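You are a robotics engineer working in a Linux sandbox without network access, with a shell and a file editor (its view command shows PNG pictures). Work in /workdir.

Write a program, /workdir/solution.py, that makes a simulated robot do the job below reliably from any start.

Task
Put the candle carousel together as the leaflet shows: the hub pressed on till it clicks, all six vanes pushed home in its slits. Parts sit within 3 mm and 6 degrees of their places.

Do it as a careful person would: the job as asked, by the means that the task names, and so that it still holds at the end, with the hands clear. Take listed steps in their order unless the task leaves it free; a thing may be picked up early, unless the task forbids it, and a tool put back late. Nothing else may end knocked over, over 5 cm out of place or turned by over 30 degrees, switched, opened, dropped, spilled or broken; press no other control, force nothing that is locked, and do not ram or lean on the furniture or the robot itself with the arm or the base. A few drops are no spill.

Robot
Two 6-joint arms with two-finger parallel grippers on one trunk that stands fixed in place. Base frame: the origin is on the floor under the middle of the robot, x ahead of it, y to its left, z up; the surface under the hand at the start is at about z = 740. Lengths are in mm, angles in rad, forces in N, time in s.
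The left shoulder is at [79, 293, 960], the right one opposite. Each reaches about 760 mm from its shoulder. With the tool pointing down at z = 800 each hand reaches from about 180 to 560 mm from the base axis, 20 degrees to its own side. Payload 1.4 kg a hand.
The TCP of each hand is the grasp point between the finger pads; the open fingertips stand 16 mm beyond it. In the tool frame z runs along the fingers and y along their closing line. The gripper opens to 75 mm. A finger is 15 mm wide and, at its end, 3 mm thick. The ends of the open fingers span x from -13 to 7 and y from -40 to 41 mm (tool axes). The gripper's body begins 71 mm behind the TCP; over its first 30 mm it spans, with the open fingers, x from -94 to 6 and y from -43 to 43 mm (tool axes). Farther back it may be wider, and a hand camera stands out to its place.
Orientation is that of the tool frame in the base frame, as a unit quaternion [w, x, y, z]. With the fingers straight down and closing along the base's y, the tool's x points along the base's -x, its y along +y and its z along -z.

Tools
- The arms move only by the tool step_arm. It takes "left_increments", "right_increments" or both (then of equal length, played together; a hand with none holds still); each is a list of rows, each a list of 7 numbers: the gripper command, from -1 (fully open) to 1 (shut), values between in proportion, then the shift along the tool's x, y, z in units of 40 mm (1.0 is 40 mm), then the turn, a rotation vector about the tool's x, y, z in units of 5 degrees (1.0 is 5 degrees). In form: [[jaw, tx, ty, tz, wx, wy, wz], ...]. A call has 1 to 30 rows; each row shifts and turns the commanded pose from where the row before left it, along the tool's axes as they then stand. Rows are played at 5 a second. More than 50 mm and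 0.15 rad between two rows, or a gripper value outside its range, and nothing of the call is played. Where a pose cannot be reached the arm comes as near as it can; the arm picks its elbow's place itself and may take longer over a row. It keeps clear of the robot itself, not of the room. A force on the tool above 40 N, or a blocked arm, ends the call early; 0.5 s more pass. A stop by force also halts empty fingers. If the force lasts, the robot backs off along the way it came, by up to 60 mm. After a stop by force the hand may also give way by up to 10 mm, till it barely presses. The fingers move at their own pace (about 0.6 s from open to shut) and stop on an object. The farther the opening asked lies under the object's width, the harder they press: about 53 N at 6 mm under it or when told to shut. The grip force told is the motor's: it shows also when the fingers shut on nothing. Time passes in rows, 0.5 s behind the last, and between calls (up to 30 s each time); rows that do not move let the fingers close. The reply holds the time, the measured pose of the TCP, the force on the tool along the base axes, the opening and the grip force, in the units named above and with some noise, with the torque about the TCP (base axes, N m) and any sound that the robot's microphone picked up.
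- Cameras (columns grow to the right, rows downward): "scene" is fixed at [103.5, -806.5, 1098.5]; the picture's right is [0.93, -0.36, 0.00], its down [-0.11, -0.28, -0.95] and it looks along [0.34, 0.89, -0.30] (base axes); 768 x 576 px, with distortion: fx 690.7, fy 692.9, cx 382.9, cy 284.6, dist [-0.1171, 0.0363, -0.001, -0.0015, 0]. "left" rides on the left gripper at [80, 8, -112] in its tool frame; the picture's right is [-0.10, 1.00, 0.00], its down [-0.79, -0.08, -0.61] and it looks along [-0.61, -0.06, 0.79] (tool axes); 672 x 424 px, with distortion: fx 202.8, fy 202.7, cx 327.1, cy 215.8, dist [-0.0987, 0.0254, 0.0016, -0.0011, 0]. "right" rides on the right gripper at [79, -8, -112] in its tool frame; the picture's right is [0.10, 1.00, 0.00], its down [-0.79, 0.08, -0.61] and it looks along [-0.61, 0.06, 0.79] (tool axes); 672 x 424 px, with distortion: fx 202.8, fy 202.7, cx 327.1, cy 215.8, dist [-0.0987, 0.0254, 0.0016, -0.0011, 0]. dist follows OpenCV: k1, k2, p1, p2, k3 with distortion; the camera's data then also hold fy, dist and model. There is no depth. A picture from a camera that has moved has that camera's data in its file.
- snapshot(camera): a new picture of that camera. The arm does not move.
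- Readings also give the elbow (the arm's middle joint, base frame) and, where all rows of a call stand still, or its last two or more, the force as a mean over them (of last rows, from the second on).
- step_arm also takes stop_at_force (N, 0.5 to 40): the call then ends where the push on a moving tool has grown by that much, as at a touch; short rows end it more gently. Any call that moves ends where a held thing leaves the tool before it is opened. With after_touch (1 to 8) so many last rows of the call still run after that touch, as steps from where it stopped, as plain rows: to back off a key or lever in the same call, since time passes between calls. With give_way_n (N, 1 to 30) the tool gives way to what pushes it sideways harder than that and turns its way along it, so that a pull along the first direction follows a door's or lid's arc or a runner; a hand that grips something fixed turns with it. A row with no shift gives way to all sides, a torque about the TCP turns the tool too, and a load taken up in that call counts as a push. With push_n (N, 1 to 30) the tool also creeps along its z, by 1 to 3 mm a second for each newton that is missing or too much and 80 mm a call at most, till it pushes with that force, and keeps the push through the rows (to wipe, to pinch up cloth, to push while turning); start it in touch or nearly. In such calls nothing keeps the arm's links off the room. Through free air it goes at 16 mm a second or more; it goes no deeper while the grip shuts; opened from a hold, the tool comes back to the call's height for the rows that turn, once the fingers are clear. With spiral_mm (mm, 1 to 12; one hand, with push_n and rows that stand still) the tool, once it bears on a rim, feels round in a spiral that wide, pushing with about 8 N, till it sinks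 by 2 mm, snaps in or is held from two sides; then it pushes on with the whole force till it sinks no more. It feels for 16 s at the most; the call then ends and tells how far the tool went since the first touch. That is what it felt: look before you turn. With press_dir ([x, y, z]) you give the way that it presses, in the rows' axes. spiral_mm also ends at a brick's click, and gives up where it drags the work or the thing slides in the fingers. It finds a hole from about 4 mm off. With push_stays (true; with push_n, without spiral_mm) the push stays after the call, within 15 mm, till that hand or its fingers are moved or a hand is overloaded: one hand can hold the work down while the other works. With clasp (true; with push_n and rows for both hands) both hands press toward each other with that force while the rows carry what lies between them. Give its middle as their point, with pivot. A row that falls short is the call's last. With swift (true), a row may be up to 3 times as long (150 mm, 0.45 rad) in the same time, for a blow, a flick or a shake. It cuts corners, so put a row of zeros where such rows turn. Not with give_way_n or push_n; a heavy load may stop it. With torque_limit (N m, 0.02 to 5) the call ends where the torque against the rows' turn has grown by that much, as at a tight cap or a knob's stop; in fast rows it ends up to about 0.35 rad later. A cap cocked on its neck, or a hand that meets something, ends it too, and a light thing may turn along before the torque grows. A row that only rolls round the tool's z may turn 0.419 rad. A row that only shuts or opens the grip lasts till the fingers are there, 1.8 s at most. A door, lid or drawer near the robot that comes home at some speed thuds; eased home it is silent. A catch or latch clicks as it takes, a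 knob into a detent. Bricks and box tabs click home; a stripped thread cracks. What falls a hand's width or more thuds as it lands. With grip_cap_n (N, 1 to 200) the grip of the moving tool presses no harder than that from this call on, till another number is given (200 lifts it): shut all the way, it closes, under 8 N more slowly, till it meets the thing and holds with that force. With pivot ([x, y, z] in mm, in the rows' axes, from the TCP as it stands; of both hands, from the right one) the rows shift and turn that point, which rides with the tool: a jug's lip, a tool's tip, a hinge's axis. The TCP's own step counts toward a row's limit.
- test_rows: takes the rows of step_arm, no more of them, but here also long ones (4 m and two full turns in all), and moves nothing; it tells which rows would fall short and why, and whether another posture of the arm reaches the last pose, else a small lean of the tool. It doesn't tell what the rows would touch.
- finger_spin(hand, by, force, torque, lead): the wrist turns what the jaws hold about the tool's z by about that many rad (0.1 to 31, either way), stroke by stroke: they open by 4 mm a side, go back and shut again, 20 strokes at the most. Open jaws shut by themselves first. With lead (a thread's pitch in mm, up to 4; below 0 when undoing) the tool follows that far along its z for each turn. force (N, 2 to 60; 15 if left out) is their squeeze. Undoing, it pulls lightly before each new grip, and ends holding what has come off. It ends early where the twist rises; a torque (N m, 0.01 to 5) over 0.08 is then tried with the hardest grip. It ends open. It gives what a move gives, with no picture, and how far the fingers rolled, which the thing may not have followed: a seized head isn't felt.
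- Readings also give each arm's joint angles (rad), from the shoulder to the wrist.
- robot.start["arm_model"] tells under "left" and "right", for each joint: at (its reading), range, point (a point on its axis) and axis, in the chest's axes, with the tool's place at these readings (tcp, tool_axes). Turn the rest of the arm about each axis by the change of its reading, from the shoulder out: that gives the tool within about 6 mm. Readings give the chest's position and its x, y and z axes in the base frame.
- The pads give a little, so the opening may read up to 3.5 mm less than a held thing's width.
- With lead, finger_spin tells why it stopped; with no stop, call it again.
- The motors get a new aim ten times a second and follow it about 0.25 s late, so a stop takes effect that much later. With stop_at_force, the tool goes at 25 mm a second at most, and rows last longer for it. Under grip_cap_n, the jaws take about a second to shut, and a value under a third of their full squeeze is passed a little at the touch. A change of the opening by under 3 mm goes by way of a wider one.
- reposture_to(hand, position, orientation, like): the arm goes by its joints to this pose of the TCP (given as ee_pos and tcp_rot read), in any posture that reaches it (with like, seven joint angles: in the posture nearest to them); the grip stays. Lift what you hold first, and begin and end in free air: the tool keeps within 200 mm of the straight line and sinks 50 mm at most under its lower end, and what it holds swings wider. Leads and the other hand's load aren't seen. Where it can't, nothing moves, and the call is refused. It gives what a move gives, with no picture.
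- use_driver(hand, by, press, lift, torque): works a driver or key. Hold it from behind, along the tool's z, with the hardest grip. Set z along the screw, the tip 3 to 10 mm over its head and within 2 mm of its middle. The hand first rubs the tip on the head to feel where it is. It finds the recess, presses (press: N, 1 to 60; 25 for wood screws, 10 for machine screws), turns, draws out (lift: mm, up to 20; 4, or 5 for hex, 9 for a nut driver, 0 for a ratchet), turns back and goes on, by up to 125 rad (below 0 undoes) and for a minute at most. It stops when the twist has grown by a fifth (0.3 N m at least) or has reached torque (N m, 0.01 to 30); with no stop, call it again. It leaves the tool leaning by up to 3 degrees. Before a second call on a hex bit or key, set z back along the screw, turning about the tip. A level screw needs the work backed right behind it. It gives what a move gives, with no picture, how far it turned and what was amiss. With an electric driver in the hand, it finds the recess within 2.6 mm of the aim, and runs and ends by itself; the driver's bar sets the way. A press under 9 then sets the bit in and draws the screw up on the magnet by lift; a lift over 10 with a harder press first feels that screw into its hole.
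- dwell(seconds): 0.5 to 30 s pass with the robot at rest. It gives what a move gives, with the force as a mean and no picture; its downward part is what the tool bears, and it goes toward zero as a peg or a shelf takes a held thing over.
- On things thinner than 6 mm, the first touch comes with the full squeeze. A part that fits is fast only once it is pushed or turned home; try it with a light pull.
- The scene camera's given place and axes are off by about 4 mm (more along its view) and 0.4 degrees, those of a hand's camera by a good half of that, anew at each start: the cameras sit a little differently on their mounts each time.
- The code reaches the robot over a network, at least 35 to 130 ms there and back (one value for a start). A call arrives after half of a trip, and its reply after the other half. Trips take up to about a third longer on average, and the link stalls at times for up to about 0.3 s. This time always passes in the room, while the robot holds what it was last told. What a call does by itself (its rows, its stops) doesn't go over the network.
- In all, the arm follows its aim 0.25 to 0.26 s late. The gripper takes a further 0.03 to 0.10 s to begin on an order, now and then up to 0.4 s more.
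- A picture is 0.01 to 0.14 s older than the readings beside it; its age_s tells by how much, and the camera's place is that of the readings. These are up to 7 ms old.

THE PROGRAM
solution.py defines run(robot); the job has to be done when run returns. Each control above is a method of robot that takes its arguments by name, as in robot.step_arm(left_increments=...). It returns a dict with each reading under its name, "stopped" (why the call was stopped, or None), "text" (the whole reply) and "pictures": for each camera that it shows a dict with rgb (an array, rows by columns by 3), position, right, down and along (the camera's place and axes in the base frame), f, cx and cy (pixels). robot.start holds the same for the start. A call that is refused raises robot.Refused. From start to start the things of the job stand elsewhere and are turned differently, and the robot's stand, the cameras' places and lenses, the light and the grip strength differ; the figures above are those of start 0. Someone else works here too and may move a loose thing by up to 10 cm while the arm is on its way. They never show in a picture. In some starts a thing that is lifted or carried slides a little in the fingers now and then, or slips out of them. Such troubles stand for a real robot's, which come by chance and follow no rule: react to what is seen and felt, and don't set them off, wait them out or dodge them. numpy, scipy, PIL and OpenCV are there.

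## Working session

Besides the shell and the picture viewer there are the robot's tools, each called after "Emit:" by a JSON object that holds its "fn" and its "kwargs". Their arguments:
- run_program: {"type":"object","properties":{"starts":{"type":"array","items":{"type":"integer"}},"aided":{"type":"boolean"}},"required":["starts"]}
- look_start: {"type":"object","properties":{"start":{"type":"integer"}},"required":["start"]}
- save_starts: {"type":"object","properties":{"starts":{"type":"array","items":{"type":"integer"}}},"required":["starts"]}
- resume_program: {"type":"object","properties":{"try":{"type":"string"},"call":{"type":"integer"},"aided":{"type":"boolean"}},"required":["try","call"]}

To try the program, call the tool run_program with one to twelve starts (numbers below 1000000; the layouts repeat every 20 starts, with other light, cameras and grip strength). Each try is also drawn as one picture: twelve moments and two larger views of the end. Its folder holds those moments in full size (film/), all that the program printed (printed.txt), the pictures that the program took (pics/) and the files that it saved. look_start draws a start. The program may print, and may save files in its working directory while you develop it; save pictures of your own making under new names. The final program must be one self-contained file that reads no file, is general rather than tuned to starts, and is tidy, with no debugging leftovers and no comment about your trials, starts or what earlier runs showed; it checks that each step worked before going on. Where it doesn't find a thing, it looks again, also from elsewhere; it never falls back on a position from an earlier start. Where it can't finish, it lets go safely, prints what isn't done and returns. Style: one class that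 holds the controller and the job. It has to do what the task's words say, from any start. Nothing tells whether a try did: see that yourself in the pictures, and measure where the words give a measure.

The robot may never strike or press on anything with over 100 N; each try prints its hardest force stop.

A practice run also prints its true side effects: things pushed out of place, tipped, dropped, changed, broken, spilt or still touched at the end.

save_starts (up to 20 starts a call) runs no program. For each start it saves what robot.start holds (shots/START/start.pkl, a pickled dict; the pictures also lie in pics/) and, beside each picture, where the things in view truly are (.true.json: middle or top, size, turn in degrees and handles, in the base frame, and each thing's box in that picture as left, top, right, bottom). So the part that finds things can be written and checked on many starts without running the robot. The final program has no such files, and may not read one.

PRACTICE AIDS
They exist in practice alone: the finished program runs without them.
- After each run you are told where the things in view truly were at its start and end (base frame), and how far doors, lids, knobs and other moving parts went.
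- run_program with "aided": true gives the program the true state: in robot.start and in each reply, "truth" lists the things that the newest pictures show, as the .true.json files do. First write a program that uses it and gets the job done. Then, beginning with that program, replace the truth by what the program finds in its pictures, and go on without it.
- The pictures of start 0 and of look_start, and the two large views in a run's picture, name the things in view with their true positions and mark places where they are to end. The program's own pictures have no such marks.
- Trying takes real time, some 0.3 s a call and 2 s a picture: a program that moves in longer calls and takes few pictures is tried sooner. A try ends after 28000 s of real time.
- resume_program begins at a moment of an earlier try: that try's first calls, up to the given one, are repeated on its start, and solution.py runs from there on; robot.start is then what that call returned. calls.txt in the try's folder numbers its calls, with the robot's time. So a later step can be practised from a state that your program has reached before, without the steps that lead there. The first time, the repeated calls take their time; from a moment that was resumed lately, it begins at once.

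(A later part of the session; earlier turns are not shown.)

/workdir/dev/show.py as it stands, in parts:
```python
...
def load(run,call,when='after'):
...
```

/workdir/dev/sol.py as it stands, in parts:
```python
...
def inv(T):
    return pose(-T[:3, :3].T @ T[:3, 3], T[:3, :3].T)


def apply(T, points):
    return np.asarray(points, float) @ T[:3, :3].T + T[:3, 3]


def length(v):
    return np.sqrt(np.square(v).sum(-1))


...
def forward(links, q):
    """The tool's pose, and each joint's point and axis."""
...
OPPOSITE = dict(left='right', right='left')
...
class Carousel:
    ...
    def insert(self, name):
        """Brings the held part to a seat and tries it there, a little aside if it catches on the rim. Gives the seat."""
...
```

```bash
cd /workdir; cat dev/hooks.py dev/build.py dev/mock.py dev/sub.py dev/vh.py dev/lg.sh dev/resume.py dev/watchdog.py; ls runs; cat /tmp/ja.py
```

```text
import pickle, time, base64, zlib, traceback, os
np.set_printoptions(precision=1, suppress=True, linewidth=220)
HALF = dict(base=18, spindle=88, arch=74, finial=19, candle=32, vane=41.5, hub=12, block=11, rest=10)
STATE = None; LIMIT = 1500; OVER = True
def short(n): return n[:2] + (n[-1] if ' ' in n else '')
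def six(T): return np.r_[T[:3, 3], np.degrees(rotvec(T[:3, :3]))]
_init = Trouble.__init__
def _told(self, *a):
    _init(self, *a)
    if DEV: DEV[0].say('  TROUBLE', *a)
Trouble.__init__ = _told; DEV = []
class Wrap:
    def __init__(s, robot, dev): s.r, s.d, s.start, s.Refused = robot, dev, robot.start, getattr(robot, 'Refused', Exception)
    def step_arm(s, **k):
        s.d.calls += 1; r = s.r.step_arm(**k)
        notes = [l for l in r['text'].split('\n') if l.split(':')[0] not in r or l.startswith('heard') or 'reach' in l]
        if notes or r['stopped']: s.d.say('   NOTE', r['stopped'] or '', notes)
        return r
    def snapshot(s, **k):
        s.d.calls += 1; r = s.r.snapshot(**k); s.d.truth = r.get('truth') or []; return r
class Dev(Carousel):
    KEEP = ('tree', 'mean', 'cov', 'arms', 'seats', 'clicks', 'calls')
    def __init__(s, robot):
        s.calls = 0; s.truth = []; s.t0 = time.time(); s.logf = open('log.txt', 'w'); s.rec = []; s.pushing = None
        w = Wrap(robot, s); DEV.append(s)
        if STATE:
            st = pickle.loads(zlib.decompress(base64.b64decode(STATE))); now = dict(robot.start); w.start = st.pop('start')
            super().__init__(w); s.__dict__.update(st); s.now.update({k: v for k, v in now.items() if k != 'pictures'})
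            s.now.update(st['now'])
        else: super().__init__(w)
        s.start0 = {k: v for k, v in w.start.items() if k != 'pictures'}
        s.start0['pictures'] = {c: {k: v for k, v in p.items() if k != 'rgb'} for c, p in w.start['pictures'].items()}
    def say(s, *a): print(f"[{s.calls} t{s.now['time_s']:.0f}]", *a, file=s.logf, flush=True)
    def state(s): return {k: v for k, v in s.__dict__.items() if not callable(v) and k not in ('robot', 'forms', 'room', 'logf', 'rec', 't0', 'start0', 'truth', 'now', 'rng')}
    def mark(s, tag):
        st = s.state(); st['start'] = s.start0; st['now'] = {k: v for k, v in s.now.items() if k not in ('pictures', 'truth')}
        pickle.dump(st, open(f'ck_{s.calls:04d}_{tag.replace(" ", "")}.pkl', 'wb')); s.say('=====', tag, f'real {time.time() - s.t0:.0f}')
    def grip(s, name): s.mark('pick ' + name); s.pushing = name; return super().grip(name)
    def insert(s, name): s.mark('place ' + name); s.pushing = name; return super().insert(name)
    def finish(s, name, *a):
        s.mark('finish ' + name); super().finish(name, *a)
        s.say('  DONE' if s.done[name] else '  NOTDONE', name, six(inv(s.place_of(s.seats[name])) @ s.where(name)), s.tr())
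    def swing(s, name, home): r = super().swing(name, home); s.say('  swing', s.tr()); return r
    def squeeze(s, name):
        s.mark('squeeze ' + name); s.pushing = name; s.say('  before', s.vanes()); s.sq = True
        try: super().squeeze(name)
        finally: s.sq = False
        s.say('  after', s.vanes(), [f'{n[-1]}:{s.standing_out(n, s.place_of(s.seats[n])):.1f}' for n in VANES])
    def glide(s, side, *a, **k):
        super().glide(side, *a, **k)
        if getattr(s, 'sq', 0): s.say('   sq', side[0], s.vanes())
    def vanes(s):
        t = s.now.get('truth') or []; H = [x for x in t if x['name'].endswith('hub')]
        return ' '.join(f"hub{x['centre']}" for x in H) + ' ' + ' '.join(f"{x['yaw']:.0f}:r{length(np.subtract(x['centre'], H[0]['centre'])[:2]):.1f}/{np.ptp(x['foot_top_z']):.0f}" for x in sorted(t, key=lambda x: x['yaw']) if H and x['name'].endswith('vane'))
    def inspect(s):
        s.mark('inspect'); super().inspect()
        for n in s.seats: s.say('  insp', n, six(inv(s.place_of(s.seats[n])) @ s.where(n)))
    def recover(s): s.mark('recover'); s.say('  RECOVER', s.tr(True)); return super().recover()
    def tr(s, every=False):
        t = s.now.get('truth') or []; H = [np.array(x['centre']) for x in t if x['name'].endswith('hub')]
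        return ' '.join(f"{x['name'].split()[-1][:2]}{np.array(x['centre']).astype(int)}{x['yaw']:.0f}/{x['tilt']}".replace('  ', ' ') + (f"r{length((x['centre'] - H[0])[:2]):.1f}" if H and x['name'].endswith('vane') and x['centre'][2] > 800 else '')
                        for x in t if every or x['name'].split()[-1] in ('hub', 'arch', (s.pushing or ' x').split()[0]) and x['centre'][2] > 790)
    def push(s, name, home, *a):
        s.ps = (name, home); s.trace = []
        try: return super().push(name, home, *a)
        finally: s.ps = None; s.say('  push', ' '.join(s.trace), s.tr() if name in VANES else '')
    def bend(s, side, force, point): s.lastF = length(force); return super().bend(side, force, point)
    def drive(s, side, path, load=None):
        a = s.arms[side]; q0 = a.q
        try: return super().drive(side, path, load)
        finally:
            s.rec.append(dict(side=side, q0=q0, path=np.array(path), q=a.q, cmd=a.command, load=load, sag=a.sag.copy(), F=s.now[side + '_contact_force'], call=s.calls))
            if getattr(s, 'ps', None):
                n, home = s.ps; d = (inv(home) @ s.where(n))[:3, 3]
                s.trace.append(f"{d[2]:.1f}/{length(d[:2]):.1f}" + (f'@{s.lastF:.0f}' if s.lastF else ''))
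    def steer(s, side, T, within, point=(0, 0, 0), *a):
        c = s.calls; super().steer(side, T, within, point, *a)
        s.say('  steer', s.calls - c, apply(s.where(side), point) - apply(T, point), f'{apart(s.where(side), T)[1]:.1f}deg')
    def travel(s, side, goal):
        super().travel(side, goal); T = s.where(side); z = T[:3, 2]
        s.say('  travel', side, T[:3, 3], f'head {bearing(z):.0f} lean {np.degrees(np.arccos(-z[2])):.0f} leeway {s.leeway(side, s.arms[side].q):.2f}')
    def fit(s, pic, names):
        m = super().fit(pic, names); s.match = m; s.first = getattr(s, 'first', None) or m; return m
    def find(s, pic, name, *a):
        r = super().find(pic, name, *a); s.say('  find', name, r, six(s.where(name)) if r else ''); return r
    def study(s, pic):
        s.first = None; before = s.belief(); r = super().study(pic)
        txt = ' '.join(f"{short(n)}:{k}/{v * 100:.0f}" for n, (k, v) in sorted(s.first.items()) if k >= 12)
        s.say('  look', pic['camera'][0], txt, ' '.join('LOST:' + short(n) for n, v in r.items() if v < MATCH), s.rel())
        pickle.dump(dict(pic={k: v for k, v in pic.items() if k not in ('rgb', 'image', 'shares')}, before=before, after=s.belief(), arms=s.arms, truth=s.truth,
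                         now={k: v for k, v in s.now.items() if k not in ('pictures', 'truth', 'text')}), open(f'lk_{s.calls:04d}.pkl', 'wb'))
        return r
    def rel(s):
        n = s.held('left') or s.held('right') or s.pushing
        if not n or n not in s.known() or 'base' not in s.tree: return ''
        k = n.split()[0]; est = apply(s.where(n, 'base'), [0, 0, HALF[k]]); out = f'| {short(n)} {est}'
        B = [t for t in s.truth if t['name'].endswith('base')]; P = [t for t in s.truth if t['name'].endswith(k)]
        if B and P:
            B = inv(at(*B[0]['centre']) @ rz(B[0]['yaw']) @ at(0, 0, -18))
            if (B @ s.where('base'))[0, 0] < 0: B = rz(180) @ B
            t = min(P, key=lambda t: length(apply(B, t['centre']) - est)); out += f" true{apply(B, t['centre']) - est} tilt{t['tilt']}"
        return out
def run(robot):
    off = _watchdog(LIMIT); c = None
    try: c = Dev(robot); script(c)
    except BaseException as e:
        print(traceback.format_exc()[-700:] if not isinstance(e, Trouble) else f'TROUBLE {e}')
        if c: c.say('EXC', repr(e))
    finally:
        off()
        if c: c.mark('end'); pickle.dump(c.rec, open('rec.pkl', 'wb')); print('calls', c.calls, 'sim', c.now['time_s'], 'real', round(time.time() - c.t0))
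import glob,sys,os
# build.py [script.py]  -> solution.py ; with a script: dev build with hooks
src=''.join(open(f).read() for f in sorted(glob.glob('/workdir/src/*.py')))
open('/workdir/dev/sol.py','w').write(src)
if len(sys.argv)>1:
    if sys.argv[1]=='lib': sys.exit()
    src+=open('/workdir/dev/watchdog.py').read()+open('/workdir/dev/hooks.py').read()
    for a in sys.argv[1:]: src+='\n'+(open(a).read() if os.path.exists(a) else a)+'\n'
open('/workdir/solution.py','w').write(src)
# kinematic mock: plans and motions only
import sys,pickle,time,traceback; sys.path.insert(0,'/workdir/dev')
from sol import *; from truthlib import truth,start
np.set_printoptions(precision=0,suppress=True,linewidth=190)
HALF=dict(base=18,block=11,rest=10)
class M(Carousel):
    def __init__(s,i):
        class R: Refused=KeyError
        R.start=start(i); super().__init__(R); s.D=truth(i); s.t=0; s.out=[]; s.low=99; s.parks=0
    def send(s,side,commands,rest):
        a=s.arms[side]; s.t+=.2*(len(commands)+rest)+.6
        if len(commands): a.command=commands[-1]; s.read_joints(side,a.command)
        h=s.held(side); w=getattr(s,'w',0)
        s.now[side+'_opening']=max(37.5*(1-a.jaw),w-1 if a.jaw==1 else 0)
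        if h=='hub' and s.where('hub')[2,3]<911.5 and s.where('hub')[2,3]>900 and length(s.where('hub','base')[:2,3])<2: s.clicked=True
    def bend(s,*a): return 0
    def choose_grasp(s,name):
        r=super().choose_grasp(name); s.w=r[1]; return r
    def best_pose(s,*a,**k):
        r=super().best_pose(*a,**k); s.merit=r[0]; return r
    def snap(s,side): return None
    def study(s,pic): return {n:1 for n in s.known()}
    def fit(s,*a): return {}
    def prepare(s,*a): return None
    def find(s,pic,n,*a):
        t=s.D[n][0]; s.hang(n,None,at(*t['centre'])@rz(t['yaw'])@at(0,0,-HALF[n]),np.zeros(6)); return True
    def finish(s,name,*a): s.note(kind_of(name).side,f'm{s.merit:.1f}'); return super().finish(name,*a)
    def note(s,side,x=''):
        z=s.where(side)[:3,2]; s.out.append(f'{side[0]}{bearing(z):.0f}/{np.degrees(np.arccos(-z[2])):.0f}{x}')
    def grip(s,n,*a): s.out.append('|'+n[:2]); super().grip(n,*a)
    def choose_stances(s,pair):
        r=super().choose_stances(pair); s.out.append('|sq'+str([(a[0],c) for a,b,c in r]).replace(' ','')); return r
    def travel(s,side,T):
        if T is PARKING[side]: s.out.append('P')
        return super().travel(side,T)
    def post_watcher(s,side,point,*a):
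        super().post_watcher(side,point,*a); e=s.where(side+" camera")[:3,3]-point; s.out.append(f'w{length(e):.0f}@{bearing(e):.0f}^{np.degrees(np.arcsin(e[2]/length(e))):.0f}')
if __name__=='__main__':
  for i in eval(sys.argv[1]):
    t=time.time(); m=M(i)
    try:
        m.work()
        for s in SIDES: m.park(s)
    except Trouble as e: m.out.append('TROUBLE '+str(e))
    print(i,f'{time.time()-t:.0f}s sim{m.t:.0f}',' '.join(m.out),flush=True)
import glob
def sub(old,new,count=1):
    hits=[f for f in sorted(glob.glob('/workdir/src/*.py'))+['/workdir/dev/hooks.py'] if __import__('os').path.exists(f) and old in open(f).read()]
    assert len(hits)==1,(hits,old[:80])
    s=open(hits[0]).read(); assert count==0 or s.count(old)==count,(s.count(old),old[:80])
    open(hits[0],'w').write(s.replace(old,new))
def method(name,text):
    """replace a whole method (or top-level def) by new text"""
    import re
    for f in sorted(glob.glob('/workdir/src/*.py')):
        s=open(f).read(); m=re.search(r'^( *)def '+name+r'\(',s,re.M)
        if m:
            ind=len(m.group(1)); e=re.compile(r'^ {0,%d}[^ \n)]'%ind,re.M).search(s,s.index('\n',m.start()))
            end=e.start() if e else len(s)
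            open(f,'w').write(s[:m.start()]+(text.strip('\n')+('\n\n' if ind else '\n\n\n') if text.strip() else '')+s[end:]); return
    raise KeyError(name)
# per-vane history
import re,sys,numpy as np
for run in sys.argv[1:]:
    print('==',run); cur=None; out=''
    for l in open(f'/workdir/runs/{run}/log.txt'):
        m=re.search(r'===== (pick|place|finish|squeeze|inspect|recover) ?(\w+ ?\d?)?',l)
        if m:
            if m.group(1) in('place',) or (m.group(1)=='pick' and cur and m.group(2).strip()==cur):
                print(out) if out else 0; out=''
            if m.group(1)=='place': cur=m.group(2).strip(); out=f'{l.split()[0][1:]} {cur[0]}{cur[-1]}:'
            if m.group(1)=='finish': out+=' |F'
            if m.group(1)=='squeeze': cur=None
            continue
        if not cur or not cur.startswith('vane'):
            out=''; continue
        V=[(int(a),float(b),int(z)) for z,a,b in re.findall(r'va\[ *-?\d+ +-?\d+ +(\d+)\](-?\d+)/\d+r([\d.]+)',l)]
        ar=re.search(r'ar\[.*?\]-?\d+/(\d+)',l)
        if '  push' in l and V:
            v=min(V,key=lambda v:abs(v[0]+108)); t=l.split('push')[1].split('ar[')[0].split()
            out+=f' push[{" ".join(t[-2:])}] r{v[1]-52.5:.1f} a{ar.group(1)}'
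        if 'swing' in l and V: out+=f' sw r{min(V,key=lambda v:abs(v[0]+47))[1]-52.5:.1f}'
        if 'DONE' in l and V: out+=f' => a{ar.group(1)} '+' '.join(f'{v[1]-52.5:.1f}' for v in sorted(V,key=lambda v:(v[0]+130)%360)); print(out); out=''
#!/bin/bash
# lg.sh run [drop-regex] : compact log
sed -E "s/ (${2:-bl|re|fi|ca[12]}):[0-9]+\/[0-9]+//g; s/ +/ /g; s/\[ /[/g" runs/$1/log.txt | cut -c1-230
# resume.py ck_file script.py -> dev build that starts from that checkpoint
import sys,zlib,base64,os
s=base64.b64encode(zlib.compress(open(sys.argv[1],'rb').read())).decode()
open('/tmp/state.py','w').write(f"STATE = '{s}'\n"); os.system('python3 /workdir/dev/build.py /tmp/state.py '+' '.join(sys.argv[2:]))

def _watchdog(seconds):
    import signal, threading, os, sys
    def bell(*_): raise KeyboardInterrupt('watchdog')
    try: signal.signal(signal.SIGALRM, bell); signal.alarm(seconds)
    except Exception as e: print('no alarm', e)
    def kill(): print('watchdog kill', flush=True); os._exit(3)
    t = threading.Timer(seconds + 60, kill); t.daemon = True; t.start()
    def off():
        t.cancel()
        try: signal.alarm(0)
        except Exception: pass
    return off
002_start0
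003_start0
003_start13
003_start7
004_start0
005_start0
006_start0
007_start0
007_start1
007_start13
007_start18
008_start0
009_start0
010_start0
011_start0
012_start0
013_start0
014_start0
015_start0
016_start100
016_start101
016_start102
016_start103
016_start104
016_start105
016_start106
016_start107
016_start108
016_start109
016_start110
016_start111
import sys,pickle,glob,re; sys.path.insert(0,'/workdir/dev'); sys.path.insert(0,'/tmp')
from sol import *; import show
np.set_printoptions(precision=1,suppress=True,linewidth=200,floatmode='fixed',sign=' ')
def six(T): return np.r_[T[:3, 3], np.degrees(rotvec(T[:3, :3]))]
rows=[]
for run in sorted(glob.glob('runs/016_*')):
    c=show.ck(sorted(glob.glob(f'{run}/ck_*.pkl'))[0]); L=open(f'{run}/log.txt').read().split('\n'); cur=None
    def get(k):
        d=pickle.load(open(f'{run}/lk_{k:04d}.pkl','rb')); c.revert(d['after']); c.arms=d['arms']; return d
    for i,l in enumerate(L):
        m=re.search(r'===== (\w+) ?(\w+ ?\d?)',l)
        if m: cur=m.group(2) if m.group(1)=='place' and 'vane' in l else None
        if cur and '  push' in l and 'look' in L[i+2]:
            k=int(L[i+2].split()[0][1:]); k0=int(L[i-2].split()[0][1:])
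            get(k0); seat=min(KINDS['vane'].seats,key=lambda s:apart(c.place_of(s),c.where(cur))[0]); H0=c.place_of(seat); hub0=c.where('hub','base'); b0=c.where('base')
            a=np.degrees(np.arctan2(*(inv(b0)@H0)[1::-1,2]))
            d=get(k); rel=six(inv(c.place_of(seat))@c.where(cur)); mv=(b0@c.where('hub','base'))[:3,3]-(b0@hub0)[:3,3]
            out=H0[:3,2]; side=cross(np.array([0,0,1.]),out)
            V=[(int(a_),float(b)) for a_,b in re.findall(r'\](-?\d+)/\d+r([\d.]+)',l)]; r=min(V,key=lambda v:abs(v[0]+108))[1]-52.5
            rows.append((r,run[-3:],cur[-1],k,rel,hub0[:2,3],np.array([mv@out,mv@side]),wrap(bearing(c.where('hub','base')[:3,0])-bearing(hub0[:3,0])),a))
for r in sorted(rows,key=lambda r:-r[0]):
    if r[0]>6.4 or int(r[3])%4==0: print(f'{r[0]:4.1f}',r[1],r[2],r[3],r[4],'hub0',r[5],'mv',r[6],f'spin {r[7]:.1f} dir {r[8]:.0f}')
```

View /workdir/start0/pics/000_scene.png

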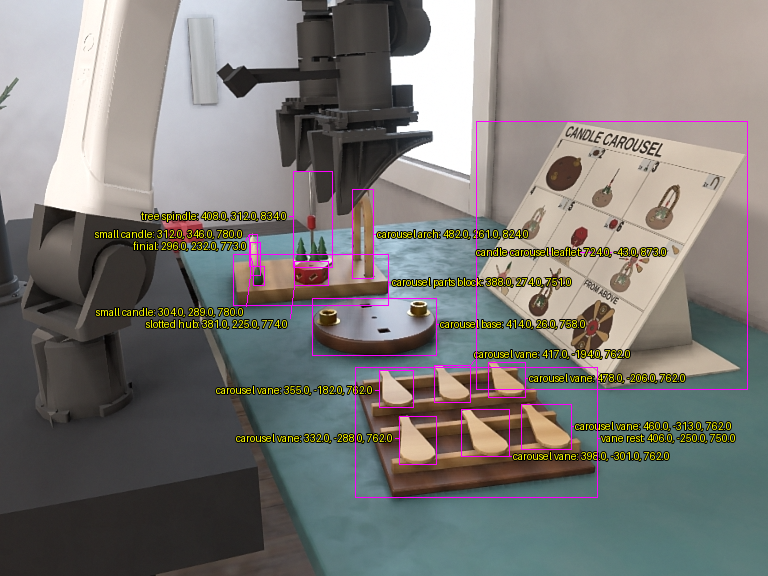

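```bash
cd /workdir; ls runs/016_start104 | grep -v '^lk_\|^ck_' ; ls runs/016_start104/film | head -20; ls runs/016_start104/pics | wc -l; ls runs/016_start104/pics | tail -4; python3 dev/vh.py 016_start104 016_start111 016_start105 016_start103
```

```text
calls.txt
film
film.png
log.txt
pics
printed.txt
rec.pkl
solution.py
00_0s.png
01_54s.png
02_103s.png
03_162s.png
04_225s.png
05_370s.png
06_515s.png
07_793s.png
08_927s.png
09_1091s.png
10_1348s.png
11_1517s.png
404
896_left.json
896_left.png
899_right.json
899_right.png
== 016_start104
306 v1: push[5.4/0.4 2.0/0.4] r2.9 a0 |F push[-1.9/0.9 -5.0/0.9] r0.7 a2 sw r1.2 => a0 -0.2
341 v2: push[6.1/1.0 4.2/0.9] r8.9 a1 |F push[-2.3/2.2 -3.8/2.1] r7.0 a3 sw r6.2 => a3 6.2 1.0
382 v3: push[5.0/0.8 3.6/1.1] r5.4 a3 |F push[-3.1/2.0 -6.8/0.9@2] r0.4 a2 sw r-0.2 => a2 1.3 6.2 1.0
422 v4: push[5.8/1.2 4.5/1.1] r7.7 a3 |F push[-1.0/0.7 -6.0/2.0@2] r1.6 a2 sw r0.5 => a2 0.5 0.9 5.8 1.3
474 v5: push[4.5/2.4 6.0/0.4] r5.7 a2 |F push[-2.1/1.8 -3.6/1.8] r2.6 a2 sw r0.5 => a2 0.6 0.5 0.3 1.4
521 v6: push[5.9/0.3 3.6/1.1] r4.7 a2 |F push[-2.6/0.7 -6.8/0.6@2] r0.6 a2 => a0 1.4 0.9 0.8 0.4 1.0
== 016_start111
310 v1: push[5.1/0.9 2.9/1.2] r5.5 a0 |F push[-1.2/1.9 -5.5/1.7@2] r1.5 a2 sw r0.5 => a1 1.2
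348 v2: push[7.2/1.4 4.2/1.8] r4.3 a0 |F push[-0.4/1.4 -3.5/1.0] r0.7 a1 sw r1.3 => a2 0.5 0.1
383 v3: push[4.5/1.1 3.6/1.0] r5.7 a2 |F push[-2.7/2.2 -3.7/2.0] r5.1 a2 sw r4.1 => a3 4.1 0.7 1.1
422 v4: push[6.8/0.4 4.0/0.1] r8.1 a3 |F push[-2.4/0.4 -4.8/1.0] r0.1 a1 sw r0.5 => a2 1.2 3.6 0.0 0.6
462 v5: push[4.6/1.8 2.1/1.2] r2.6 a2 |F push[-4.5/0.9] r1.0 a1 sw r0.5 => a0 1.2 0.7 4.7 0.7 0.7
501 v6: push[6.5/0.5 2.9/0.5] r10.7 a2 |F push[-1.3/0.7 -4.6/1.6@2] r10.7 a4 => a0 8.4 1.6 0.7 4.7 0.8 1.6
== 016_start105
258 v1: push[4.6/1.0 3.3/2.0] r6.7 a1 |F push[-2.6/1.1 -3.8/1.0] r0.1 a1 sw r0.5 => a0 0.5
302 v2: push[5.6/1.0 4.4/0.3] r11.8 a2 push[6.1/0.3 4.4/0.4] r13.3 a2 push[5.2/0.4 3.6/0.6] r12.1 a3 push[5.1/2.3 3.7/2.6] r12.6 a2 push[5.2/0.5 4.5/0.9] r12.4 a2 push[6.0/1.5 4.1/1.4] r5.4 a0 |F push[-3.3/0.8 -9.5/2.1@2] r1.1 a3 sw r0.5 => a0 0.5 0.9
433 v3: push[5.5/0.8 2.4/0.3] r4.5 a1 |F push[-2.2/0.6 -5.7/0.3] r0.7 a2 sw r0.6 => a0 1.3 0.7 1.4
476 v4: push[5.5/0.6 3.5/0.6] r3.8 a1 |F push[-3.0/1.1 -4.0/1.1] r2.8 a2 sw r0.6 => a0 0.6 1.1 0.4 0.5
520 v5: push[5.5/0.9 3.6/1.0] r11.5 a3 push[6.5/1.3 3.8/1.0] r12.3 a3 push[5.2/1.5 3.9/2.0] r12.8 a3 push[6.0/1.4 4.1/1.6] r5.0 a2 |F push[0.8/0.4 -5.0/0.5@2] r-0.1 a2 sw r-0.2 => a0 1.2 1.6 1.3 -0.1 0.9
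630 v6:
637 v6: push[5.5/0.2 2.7/0.4] r2.9 a0 |F push[-3.1/0.7 -5.2/1.0] r0.7 a1 => a0 0.7 1.3 1.8 1.0 0.6 0.9
== 016_start103
252 v1: push[9.1/1.1 4.0/1.6@2] r6.1 a1 |F push[1.7/1.5 -3.5/1.3@2] r2.1 a1 sw r0.8 => a0 0.8
293 v2: push[5.0/1.1 3.7/1.6] r5.4 a1 |F push[-3.0/0.4 -3.6/0.6] r0.4 a1 sw r0.7 => a2 0.0 0.0
345 v3: push[6.6/0.6 1.2/0.9@2] r7.0 a3 |F push[-3.4/2.0 -4.3/1.3] r1.0 a2 sw r0.7 => a2 0.8 0.1 0.1
387 v4: push[4.5/1.7 5.5/0.5] r6.0 a2 |F push[-3.4/1.1 -4.4/0.6] r5.4 a3 sw r5.6 => a3 5.0 0.0 0.4 0.9
430 v5: push[4.5/0.2 3.8/0.4] r4.9 a3 |F push[-4.9/1.0] r0.3 a1 sw r0.0 => a1 0.0 4.9 0.1 0.9 1.1
477 v6: push[6.0/0.9 3.4/0.4] r5.1 a1 |F push[-3.3/0.8 -7.2/1.2@2] r0.4 a2 => a0 0.7 0.5 5.5 1.2 0.5 0.5
```

View /workdir/runs/016_start104/film.png

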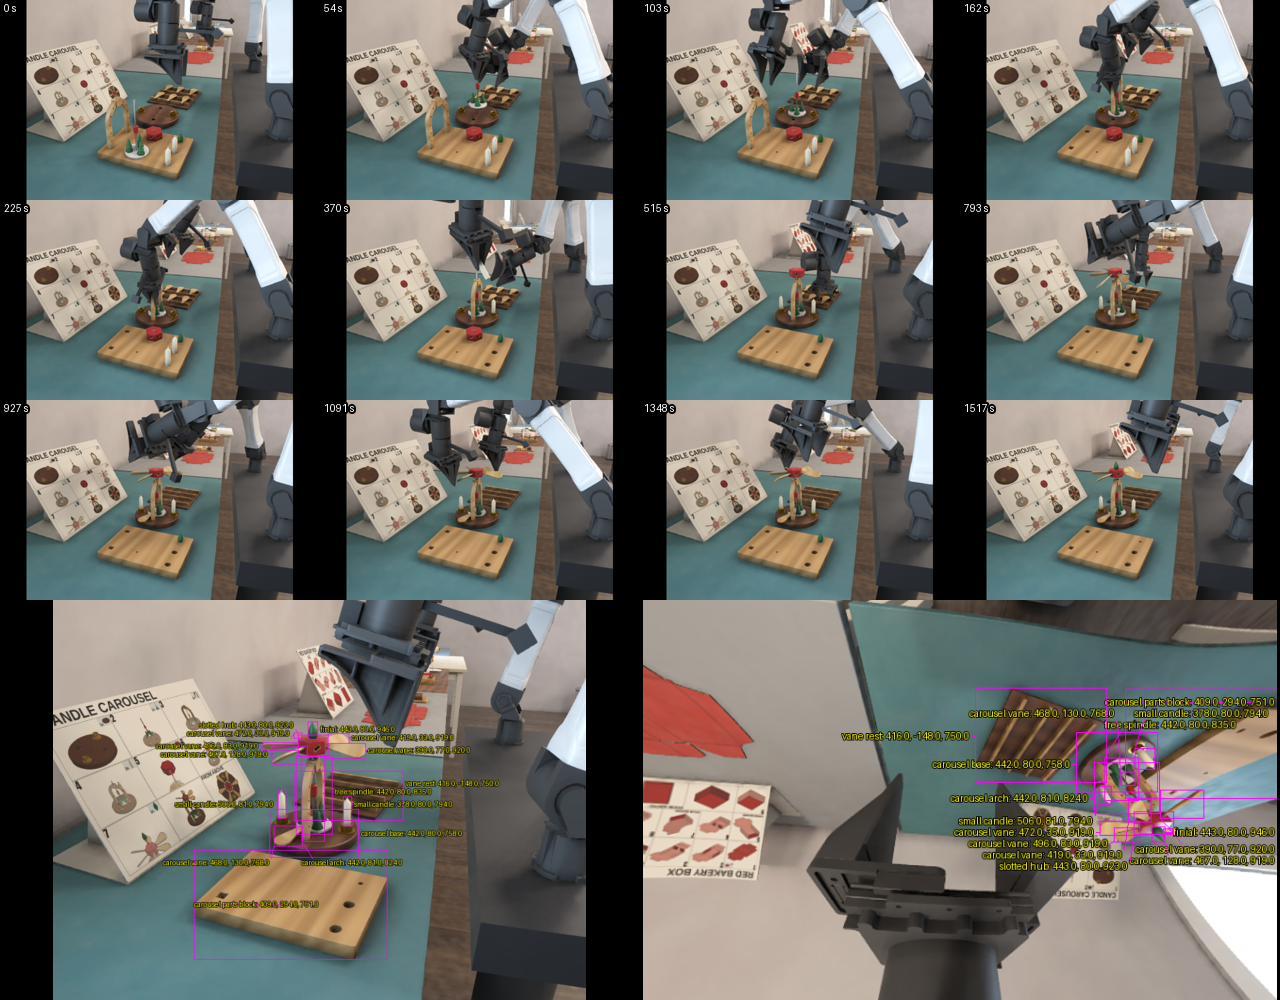

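```bash
cd /workdir; export OMP_NUM_THREADS=1; python3 dev/build.py lib; timeout 500 python3 /tmp/ja.py | cut -c1-130; cat /tmp/sc2.py
```

```text
14.0 106 3 414 [ 6.2  1.4 13.1 -0.7  1.3 -1.1] hub0 [-0.6  7.8] mv [-5.5 -2.9] spin -1.5 dir -25
14.0 108 1 347 [ 4.9  2.4 12.9  3.5  0.3 -1.4] hub0 [ 0.7  0.3] mv [-7.3 -4.4] spin 3.1 dir -128
13.7 109 4 397 [ 1.4 -0.2 12.6  1.2  2.8  0.8] hub0 [-1.3  7.0] mv [-8.6  0.8] spin -0.3 dir -5
13.3 105 2 336 [ 1.5 -1.0 12.1  1.3  1.1  0.5] hub0 [-0.7  0.5] mv [-6.2  1.5] spin -0.1 dir 22
13.1 102 6 542 [-3.8  1.7  8.9 -0.4  2.2  1.1] hub0 [ 0.6 -0.5] mv [-4.6  2.9] spin -1.7 dir 150
13.1 108 1 336 [ 1.1 -0.4 12.0  2.0  1.5 -0.4] hub0 [ 0.4 -0.2] mv [-7.4 -0.6] spin 1.0 dir -130
13.0 107 1 363 [  2.0   2.4  12.7   2.6   0.1   0.3] hub0 [ 0.0  0.5] mv [-6.1  0.2] spin 1.4 dir 0
12.8 105 5 572 [ 3.4  2.8 13.1  3.5 -0.1 -0.3] hub0 [-0.8  0.2] mv [-7.7 -1.4] spin 2.3 dir 23
12.6 105 2 371 [ 0.8  4.6 12.5  3.5  0.4 -0.9] hub0 [-0.6  0.3] mv [-7.0 -3.0] spin 2.7 dir 23
12.6 106 2 360 [ 0.2 -1.3 11.9  0.2  3.8  1.1] hub0 [-0.4 -0.1] mv [-8.4  2.6] spin -2.2 dir -21
12.5 107 6 595 [-2.2  0.1 12.4 -1.2  5.0  0.6] hub0 [-1.1 -4.6] mv [-8.7  1.7] spin -3.8 dir -11
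12.4 105 2 389 [ 0.7  2.0 12.1  2.3  0.6 -0.2] hub0 [-0.6  0.6] mv [-5.8  0.1] spin 1.6 dir 26
12.3 102 6 524 [-3.0 -0.2  6.5  0.7  1.4  1.6] hub0 [ 1.6  6.9] mv [-3.5  3.3] spin -0.1 dir 153
12.3 105 5 557 [  1.3   0.9  10.9   0.6   1.6   0.5] hub0 [-1.0 -3.9] mv [-4.6  1.3] spin -0.6 dir 24
12.1 102 6 486 [-2.8 -1.6 12.8 -1.4  3.8  2.4] hub0 [ 0.5 -0.4] mv [-7.4  6.1] spin -3.7 dir 150
12.1 105 2 350 [ 1.7 -1.0 11.8  2.3  1.0  0.5] hub0 [-0.5  0.3] mv [-7.4  1.2] spin 1.1 dir 22
12.0 102 6 506 [-0.3  2.1 11.0  0.7  2.6 -0.7] hub0 [ 0.2 -7.9] mv [-7.6 -1.3] spin -0.8 dir 148
11.8 105 2 323 [ 0.7 -0.7 11.5  0.1  1.6  0.4] hub0 [-0.4  0.1] mv [-6.5  0.7] spin -1.1 dir 23
11.5 105 5 540 [  1.2   0.5  12.1   1.7   1.2   0.2] hub0 [-0.7 -0.9] mv [-7.0  0.2] spin 0.3 dir 24
11.2 107 5 557 [ 0.0  1.4  9.8  1.7  2.6 -0.6] hub0 [-1.0  5.8] mv [-6.8 -1.2] spin -0.1 dir -13
11.1 107 1 343 [ 0.6  1.6 11.6  2.4  1.2 -0.2] hub0 [-0.5  0.3] mv [-8.0 -0.0] spin 1.0 dir -0
11.1 107 5 538 [  0.6   1.4  11.1   0.3   2.4   0.1] hub0 [-0.6  3.5] mv [-6.5  0.5] spin -1.2 dir -11
10.8 101 2 339 [-0.6  0.6 10.1 -0.3  2.8  0.1] hub0 [-0.8  0.5] mv [-6.1  0.5] spin -1.9 dir -3
10.7 108 1 319 [ 0.3  1.0 10.6  4.3 -0.7 -0.2] hub0 [ 1.2 -0.5] mv [-6.0 -1.9] spin 3.7 dir -135
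10.7 110 1 265 [-0.5  0.6  9.8  2.0  1.4  0.1] hub0 [ 0.2  0.0] mv [-5.9  0.1] spin 0.9 dir -180
10.7 111 6 520 [ 1.1 -0.0 10.1  0.4  1.7  0.8] hub0 [ 1.7 -0.1] mv [-6.2  0.8] spin -1.1 dir 164
 9.8 108 1 366 [-0.2  0.7  8.8  0.0  0.4 -0.6] hub0 [ 1.2  7.4] mv [-2.7 -1.1] spin -0.7 dir -125
 9.7 110 2 305 [-0.3 -0.6  9.4 -6.2  8.8  1.4] hub0 [-0.3 -0.3] mv [-7.2  4.2] spin -9.8 dir 148
 9.2 101 4 417 [ 0.0  0.8  9.2  3.1 -0.8 -0.2] hub0 [-0.9  8.0] mv [-4.2 -0.4] spin 2.9 dir -4
 8.9 104 2 362 [-0.1  0.5  9.1 -2.0  2.6  0.2] hub0 [-0.5  0.6] mv [-4.5  1.0] spin -3.0 dir -16
 8.1 111 4 437 [ 2.1 -0.1  5.1 -0.6  0.2 -0.5] hub0 [ 1.3 -7.5] mv [-0.6  0.0] spin -0.8 dir 168
 7.7 104 4 446 [-0.3  0.6  7.8 -0.6  1.3  0.3] hub0 [-1.1  7.3] mv [-3.0  0.5] spin -0.9 dir -16
 7.5 107 6 612 [-0.1  0.8  7.0  0.3  0.6  1.1] hub0 [-1.1 -0.3] mv [-1.9  2.1] spin -0.3 dir -15
 7.3 100 4 438 [-0.2  0.3  7.1 -0.9  2.4 -1.0] hub0 [ 1.1 -7.5] mv [-3.7 -1.2] spin -1.9 dir 169
 7.0 103 3 365 [-0.7  0.6  6.7  0.6  1.4  1.0] hub0 [-0.2  6.1] mv [-3.4  1.5] spin -0.1 dir -31
 6.7 105 1 280 [ 0.5 -0.2  6.2 -0.9  1.4 -0.2] hub0 [ 0.4 -0.4] mv [-1.7 -1.1] spin -1.7 dir 61
 6.6 101 1 301 [ 0.2 -0.2  6.5  0.1  0.3  0.1] hub0 [-0.5  0.2] mv [-1.0 -0.4] spin 0.0 dir 46
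 6.6 107 4 496 [ 0.1  0.3  5.8 -0.8  1.0  0.2] hub0 [-1.6  8.1] mv [-1.9  0.4] spin -1.4 dir -9
 6.6 110 5 441 [-0.3  0.9  6.2 -0.3  0.8  0.2] hub0 [ 1.0 -8.1] mv [-2.4 -1.2] spin -0.9 dir 146
 6.0 109 6 484 [ 0.7  0.8  5.1 -0.0 -0.6  0.5] hub0 [-1.5  0.2] mv [-0.6  0.9] spin -0.0 dir -7
 5.7 104 5 496 [-0.5 -0.1  5.0 -0.7  0.1  0.2] hub0 [-1.2  4.9] mv [ 0.2 -0.1] spin 0.0 dir -16
 5.7 111 3 404 [ 0.4  0.4  4.0 -3.6  2.4 -0.2] hub0 [ 1.2 -6.8] mv [-0.2 -0.1] spin -4.5 dir 166
 5.1 106 1 320 [ 0.4  0.2  5.8  4.4 -2.3 -0.4] hub0 [-0.3  0.5] mv [-1.7 -1.4] spin 4.9 dir 31
 4.9 102 6 560 [ 0.5  0.6  3.8 -1.2  0.7  0.2] hub0 [ 1.3 -6.7] mv [-1.1  1.0] spin -1.5 dir 146
 4.9 103 5 456 [ 0.3  1.1  4.7 -2.3  1.9  0.1] hub0 [-1.0  8.3] mv [-0.9  0.5] spin -3.3 dir -31
 4.5 105 3 456 [ 0.3  0.1  3.7  0.2  0.3  0.3] hub0 [-0.7  1.1] mv [-0.1  0.7] spin -0.0 dir 23
 4.4 110 6 476 [ 0.9  0.4  3.1 -0.3 -0.2  0.4] hub0 [ 0.8 -0.7] mv [-0.2  0.5] spin -0.1 dir 150
 4.1 100 6 524 [-0.0  0.5  2.9 -2.1  1.3 -0.2] hub0 [ 1.6 -0.2] mv [ 0.4 -0.3] spin -1.9 dir 169
 4.1 102 3 348 [-0.3  0.4  4.0 -0.4  0.4 -0.5] hub0 [-0.0 -8.5] mv [-0.4 -0.8] spin -0.5 dir 151
 4.1 108 6 556 [ 0.4  0.2  3.6 -1.2 -0.0 -0.2] hub0 [ 1.5 -0.2] mv [ 0.6 -0.5] spin -0.6 dir 174
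 2.9 106 4 480 [ 0.3  0.2  2.6  1.0 -0.9 -0.2] hub0 [-0.7  8.1] mv [-0.2 -0.2] spin 1.2 dir -23
import sys,pickle,glob,re; sys.path.insert(0,'/workdir/dev'); sys.path.insert(0,'/tmp')
from sol import *; import show; from sc import raw_limbs,names
np.set_printoptions(precision=0,suppress=True,linewidth=200)
def skel(c,s,q):
    T,p,a=forward(c.arms[s].links,q); P=np.vstack([p[1:],apply(T,[[-44,0,-80],[0,0,0]])])
    return P
def segd(A,B):
    a=np.linspace(A[:-1],A[1:],25,axis=1); b=np.linspace(B[:-1],B[1:],25,axis=1)
    return length(a[:,None,:,None]-b[None,:,None,:]).min((2,3))
c=show.ck(sorted(glob.glob('runs/016_start102/ck_*.pkl'))[0])
L=c.arms['left'].links; print(apply(inv(L.tool),L.points)); print(L.axes@L.tool[:3,:3]); 
print(c.now.keys())
ev=[];ok=[]
for run in sorted(glob.glob('runs/016_*'))+['runs/013_start0','runs/015_start0']:
    rec=pickle.load(open(f'{run}/rec.pkl','rb')); log=open(f'{run}/log.txt').read()
    calls=[int(x) for x in re.findall(r'\[(\d+) t\d+\] +NOTE.*out of reach',log)]
    if '013' in run: calls=[430]
    c=show.ck(sorted(glob.glob(f'{run}/ck_*.pkl'))[0]); cur={}
    prev=-1
    for r in rec:
        s=r['side']; t=OPPOSITE[s]; bad=any(prev<k<=r['call'] for k in calls); prev=r['call']
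        if t in cur:
            B=skel(c,t,cur[t])
            if bad:
                if not any(e[0]==run and abs(e[1]-r['call'])<20 and e[2]==s for e in ev): ev.append((run,r['call'],s,segd(skel(c,s,r['q']),B),r['q'],cur[t]))
            else:
                for q in r['path'][::-3]: ok.append((run,r['call'],s,segd(skel(c,s,q),B),q,cur[t]))
        cur[s]=r['q']
D=np.array([o[3] for o in ok]); m=np.minimum(D.min(0),D.min(0).T); print('ok min\n',m)
for e in ev:
    d=e[3]; print(e[:3],[(i,j,round(d[i,j]),round(m[i,j])) for i,j in zip(*np.nonzero(d<m+4))])
pickle.dump((ev,ok),open('/tmp/sc.pkl','wb'))
```

```bash
cd /workdir; export OMP_NUM_THREADS=1; cat > /tmp/sc3.py <<'E'
import sys,pickle,glob; sys.path.insert(0,'/workdir/dev')
from sol import *; import show
np.set_printoptions(precision=0,suppress=True,linewidth=200)
ev,ok=pickle.load(open('/tmp/sc.pkl','rb'))
C={}
def cc(run):
    if run not in C: C[run]=show.ck(sorted(glob.glob(f'{run}/ck_*.pkl'))[0])
    return C[run]
def guard(links,q):
    tool,points,_=forward(links,q)
    centres=np.vstack([np.linspace(points[2],points[3],4),points[4:],apply(tool,[[-44,0,-80],[-15,0,-35],[0,0,0]])])
    return np.c_[centres,[70,55,50,55,75,50,68,50,25]]
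def g(e):
    c=cc(e[0]); a=guard(c.arms[e[2]].links,e[4]); b=guard(c.arms[OPPOSITE[e[2]]].links,e[5])
    d=length(a[:,None,:3]-b[:,:3])-a[:,3:]-b[:,3]; return d.min(),np.unravel_index(d.argmin(),d.shape)
L=cc(ev[0][0]).arms['left'].links; print(apply(inv(L.tool),L.points))
for e in ev: print(e[:3],'%.0f'%g(e)[0],[int(x) for x in g(e)[1]])
G=[(g(o),o[:3]) for o in ok]; v=np.array([x[0][0] for x in G]); print(len(v),np.histogram(v,[-50,-20,-15,-10,-5,0,5,10,15,20,30])[0])
seen=set()
for (d,ij),o in sorted(G,key=lambda x:x[0][0])[:150]:
    k=(o[0],tuple(sorted(map(int,ij))))
    if k not in seen: seen.add(k); print(o,'%.0f'%d,k[1],end='; ')
E
timeout 500 python3 /tmp/sc3.py
```

```text
[[ 287.  109.   41.]
 [ 268.  102.   -0.]
 [ 196.   77. -253.]
 [ -44.   -1. -240.]
 [ -82.  -12. -166.]
 [ -44.    0. -131.]]
('runs/016_start102', 385, 'right') -12 [4, 6]
('runs/016_start102', 625, 'right') 10 [4, 0]
('runs/016_start102', 627, 'left') -16 [6, 4]
('runs/016_start104', 664, 'right') 9 [4, 1]
('runs/016_start105', 631, 'right') -3 [4, 6]
('runs/013_start0', 430, 'left') -8 [6, 4]
12844 [   2    1   21   52   63  166  236  372  355 1157]
('runs/016_start104', 666, 'left') -28 (4, 4); ('runs/016_start102', 563, 'right') -15 (1, 4); ('runs/015_start0', 432, 'right') -15 (4, 4); ('runs/016_start102', 384, 'right') -14 (4, 6); ('runs/016_start111', 530, 'right') -14 (0, 4); ('runs/016_start103', 406, 'right') -14 (4, 6); ('runs/016_start105', 168, 'left') -10 (0, 4); ('runs/015_start0', 461, 'left') -9 (6, 6); ('runs/016_start108', 840, 'left') -7 (4, 6); ('runs/016_start104', 541, 'right') -5 (4, 6); ('runs/016_start101', 377, 'right') -4 (4, 6); ('runs/016_start100', 441, 'right') -4 (4, 6); ('runs/016_start103', 610, 'left') -3 (1, 4); ('runs/016_start105', 134, 'right') -3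 (4, 8); ('runs/016_start104', 558, 'right') -2 (1, 4); ('runs/016_start109', 490, 'right') -2 (0, 4); ('runs/016_start109', 494, 'right') 0 (1, 4); ('runs/016_start102', 46, 'left') 0 (6, 6); 
```

```bash
cd /workdir; dev/lg.sh 016_start102 'bl|re|fi|ca[12]|va[1-6]|le|ri' | awk '{split($1,a,"["); if (a[2]+0>=600) print}' | cut -c1-200 | head -50; grep -n "meet" runs/016_start102/log.txt | head -2 | cut -c1-600
```

```text
[600 t960] look r ar:126/87 ba:174/88 hu:106/68 sp:176/89 LOST:va2 | va1 [8.9 51.8 179.9] true[-0.7 0.6 0.1] tilt36
[604 t966] sq l hub[430.0, 69.0, 923.0] -178:r54.1/29 -115:r55.5/28 -58:r53.5/29 2:r54.1/31 62:r53.7/31 119:r57.5/38
[605 t967] sq l hub[430.0, 69.0, 923.0] -178:r54.1/29 -115:r55.5/28 -58:r53.5/29 2:r54.1/31 62:r53.7/31 119:r57.5/38
[609 t972] sq l hub[430.0, 69.0, 923.0] -178:r54.1/29 -115:r55.5/28 -58:r53.5/29 2:r54.1/31 62:r53.7/31 119:r57.5/38
[610 t973] sq l hub[430.0, 69.0, 923.0] -178:r54.1/29 -115:r55.5/28 -58:r53.5/29 2:r54.1/31 62:r53.7/31 119:r57.5/38
[610 t973] steer 10 [0.4 0.5 1.5] 0.2deg
[611 t973] look l ar:255/86 ba:76/82 hu:71/80 sp:204/87 LOST:va2 LOST:va3 | va1 [8.9 51.9 179.9] true[-0.8 0.5 0.1] tilt36
[612 t976] sq r hub[430.0, 69.0, 923.0] -178:r54.1/29 -115:r55.5/28 -58:r53.5/29 2:r54.1/31 62:r53.7/31 119:r57.5/38
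[613 t977] sq l hub[435.0, 68.0, 923.0] -119:r55.9/27 -61:r52.8/30 -1:r54.0/33 59:r54.2/33 116:r57.7/38 179:r54.0/27
[614 t978] sq r hub[435.0, 68.0, 923.0] -119:r55.1/27 -61:r52.8/30 -1:r54.0/33 59:r54.2/33 116:r57.7/39 179:r54.0/28
[615 t980] sq l hub[435.0, 67.0, 923.0] -121:r55.2/28 -63:r52.4/31 -3:r53.0/33 57:r54.7/33 114:r58.1/38 177:r54.0/28
[616 t981] sq r hub[436.0, 69.0, 923.0] -122:r56.1/27 -64:r54.1/29 -3:r53.1/33 56:r54.1/34 113:r57.3/39 177:r53.0/28
[617 t982] sq l hub[435.0, 69.0, 923.0] -123:r55.2/28 -64:r54.1/30 -5:r53.2/30 56:r54.1/33 113:r57.3/39 176:r53.0/28
[618 t984] sq r hub[432.0, 69.0, 923.0] -124:r56.3/29 -64:r53.2/29 -4:r52.2/30 55:r54.1/32 112:r58.2/39 175:r54.1/30
[619 t985] sq l hub[432.0, 68.0, 923.0] -123:r55.2/30 -63:r53.2/30 -4:r53.0/28 57:r54.9/32 113:r58.2/38 177:r53.1/30
[620 t987] sq r hub[429.0, 68.0, 923.0] -125:r54.6/32 -65:r52.8/29 -4:r53.1/28 55:r54.6/31 111:r58.7/39 175:r53.2/29
[621 t989] sq l hub[429.0, 68.0, 923.0] -125:r55.5/32 -65:r52.3/29 -4:r53.1/29 55:r54.6/31 111:r57.8/39 175:r53.2/29
[622 t989] look r ar:120/88 ba:162/88 hu:99/63 sp:158/80 LOST:va2 LOST:va6 | va1 [15.3 51.1 179.7] true[-1.2 0.1 0.3] tilt35
[623 t989] look l ar:258/87 ba:70/83 hu:68/70 sp:212/85 LOST:va2 | va1 [15.7 50.7 179.6] true[-1.6 0.5 0.4] tilt35
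[623 t989] after hub[429.0, 68.0, 923.0] -125:r55.5/32 -65:r52.3/29 -4:r53.1/29 55:r54.6/31 111:r57.8/39 175:r53.2/29 ['1:1.0', '2:3.3', '3:1.9', '4:1.0', '5:-0.1', '6:2.4']
[623 t989] ===== squeeze vane 2 real 2116
[623 t989] before hub[429.0, 68.0, 923.0] -125:r55.5/32 -65:r52.3/29 -4:r53.1/29 55:r54.6/31 111:r57.8/39 175:r53.2/29
[625 t994] NOTE ['right hand out of reach, approached as far as the arm can: row 3 (row 3: the arm would meet the other arm; short by 3.0 mm and 0.0 rad)']
[625 t996] TROUBLE the right arm was stopped: out of reach
[625 t996] ===== recover real 2123
[625 t996] RECOVER ba[429 68 758]-79/0 sp[429 68 835]117/0 ar[429 68 824]-79/0 fi[390 265 773]-96/0 ca[367 55 794]161/0 ca[492 80 794]121/0 va[376 72 920]175/35r53.2 va[482 65 920]-4/35r53.1 va[406 12
[627 t1003] NOTE ['left hand out of reach, approached as far as the arm can: row 3 (row 3: the arm would meet the other arm; short by 7.0 mm and 0.017 rad)']
[627 t1004] TROUBLE the left arm was stopped: out of reach
[627 t1004] ===== recover real 2137
[627 t1004] RECOVER ba[429 68 758]-79/0 sp[433 69 835]112/3 ar[432 68 824]-79/3 fi[390 265 773]-96/0 ca[367 55 794]161/0 ca[492 80 794]121/0 va[385 78 922]170/36r53.8 va[490 60 917]-11/35r52.8 va[420 
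[628 t1004] NOTE ['left hand out of reach, approached as far as the arm can: row 1 (row 1: the arm would meet the other arm; short by 4.0 mm and 0.0 rad)']
[628 t1005] TROUBLE the left arm was stopped: out of reach
[628 t1005] ===== recover real 2138
[628 t1005] RECOVER ba[429 68 758]-79/0 sp[433 69 835]112/3 ar[432 68 824]-79/3 fi[390 265 773]-96/0 ca[367 55 794]161/0 ca[492 80 794]121/0 va[385 78 922]170/36r53.8 va[490 60 917]-11/35r52.8 va[420 
[629 t1005] NOTE ['left hand out of reach, approached as far as the arm can: row 1 (row 1: the arm would meet the other arm; short by 4.0 mm and 0.0 rad)']
[629 t1006] TROUBLE the left arm was stopped: out of reach
[629 t1006] ===== recover real 2139
[629 t1006] RECOVER ba[429 68 758]-79/0 sp[433 69 835]112/3 ar[432 68 824]-79/3 fi[390 265 773]-96/0 ca[367 55 794]161/0 ca[492 80 794]121/0 va[385 78 922]170/36r53.8 va[490 60 917]-11/35r52.8 va[420 
[630 t1006] NOTE ['left hand out of reach, approached as far as the arm can: row 1 (row 1: the arm would meet the other arm; short by 4.0 mm and 0.0 rad)']
[630 t1007] TROUBLE the left arm was stopped: out of reach
[630 t1007] ===== recover real 2140
[630 t1007] RECOVER ba[429 68 758]-79/0 sp[433 69 835]112/3 ar[432 68 824]-79/3 fi[390 265 773]-96/0 ca[367 55 794]161/0 ca[492 80 794]121/0 va[385 78 922]170/36r53.8 va[490 60 917]-11/35r52.8 va[420 
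[631 t1007] NOTE ['left hand out of reach, approached as far as the arm can: row 1 (row 1: the arm would meet the other arm; short by 4.0 mm and 0.0 rad)']
[631 t1008] TROUBLE the left arm was stopped: out of reach
[631 t1008] ===== recover real 2141
[631 t1008] RECOVER ba[429 68 758]-79/0 sp[433 69 835]112/3 ar[432 68 824]-79/3 fi[390 265 773]-96/0 ca[367 55 794]161/0 ca[492 80 794]121/0 va[385 78 922]170/36r53.8 va[490 60 917]-11/35r52.8 va[420 
[632 t1008] NOTE ['left hand out of reach, approached as far as the arm can: row 1 (row 1: the arm would meet the other arm; short by 5.0 mm and 0.0 rad)']
[632 t1008] TROUBLE the left arm was stopped: out of reach
[632 t1008] ===== recover real 2142
[632 t1008] RECOVER ba[429 68 758]-79/0 sp[433 69 835]112/3 ar[432 68 824]-79/3 fi[390 265 773]-96/0 ca[367 55 794]161/0 ca[492 80 794]121/0 va[385 78 922]170/36r53.8 va[490 60 917]-11/35r52.8 va[420 
230:[385 t637]    NOTE  ['right hand out of reach, approached as far as the arm can: row 1 (row 1: the arm would meet the other arm; short by 6.0 mm and 0.035 rad)']
365:[625 t994]    NOTE  ['right hand out of reach, approached as far as the arm can: row 3 (row 3: the arm would meet the other arm; short by 3.0 mm and 0.0 rad)']
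```

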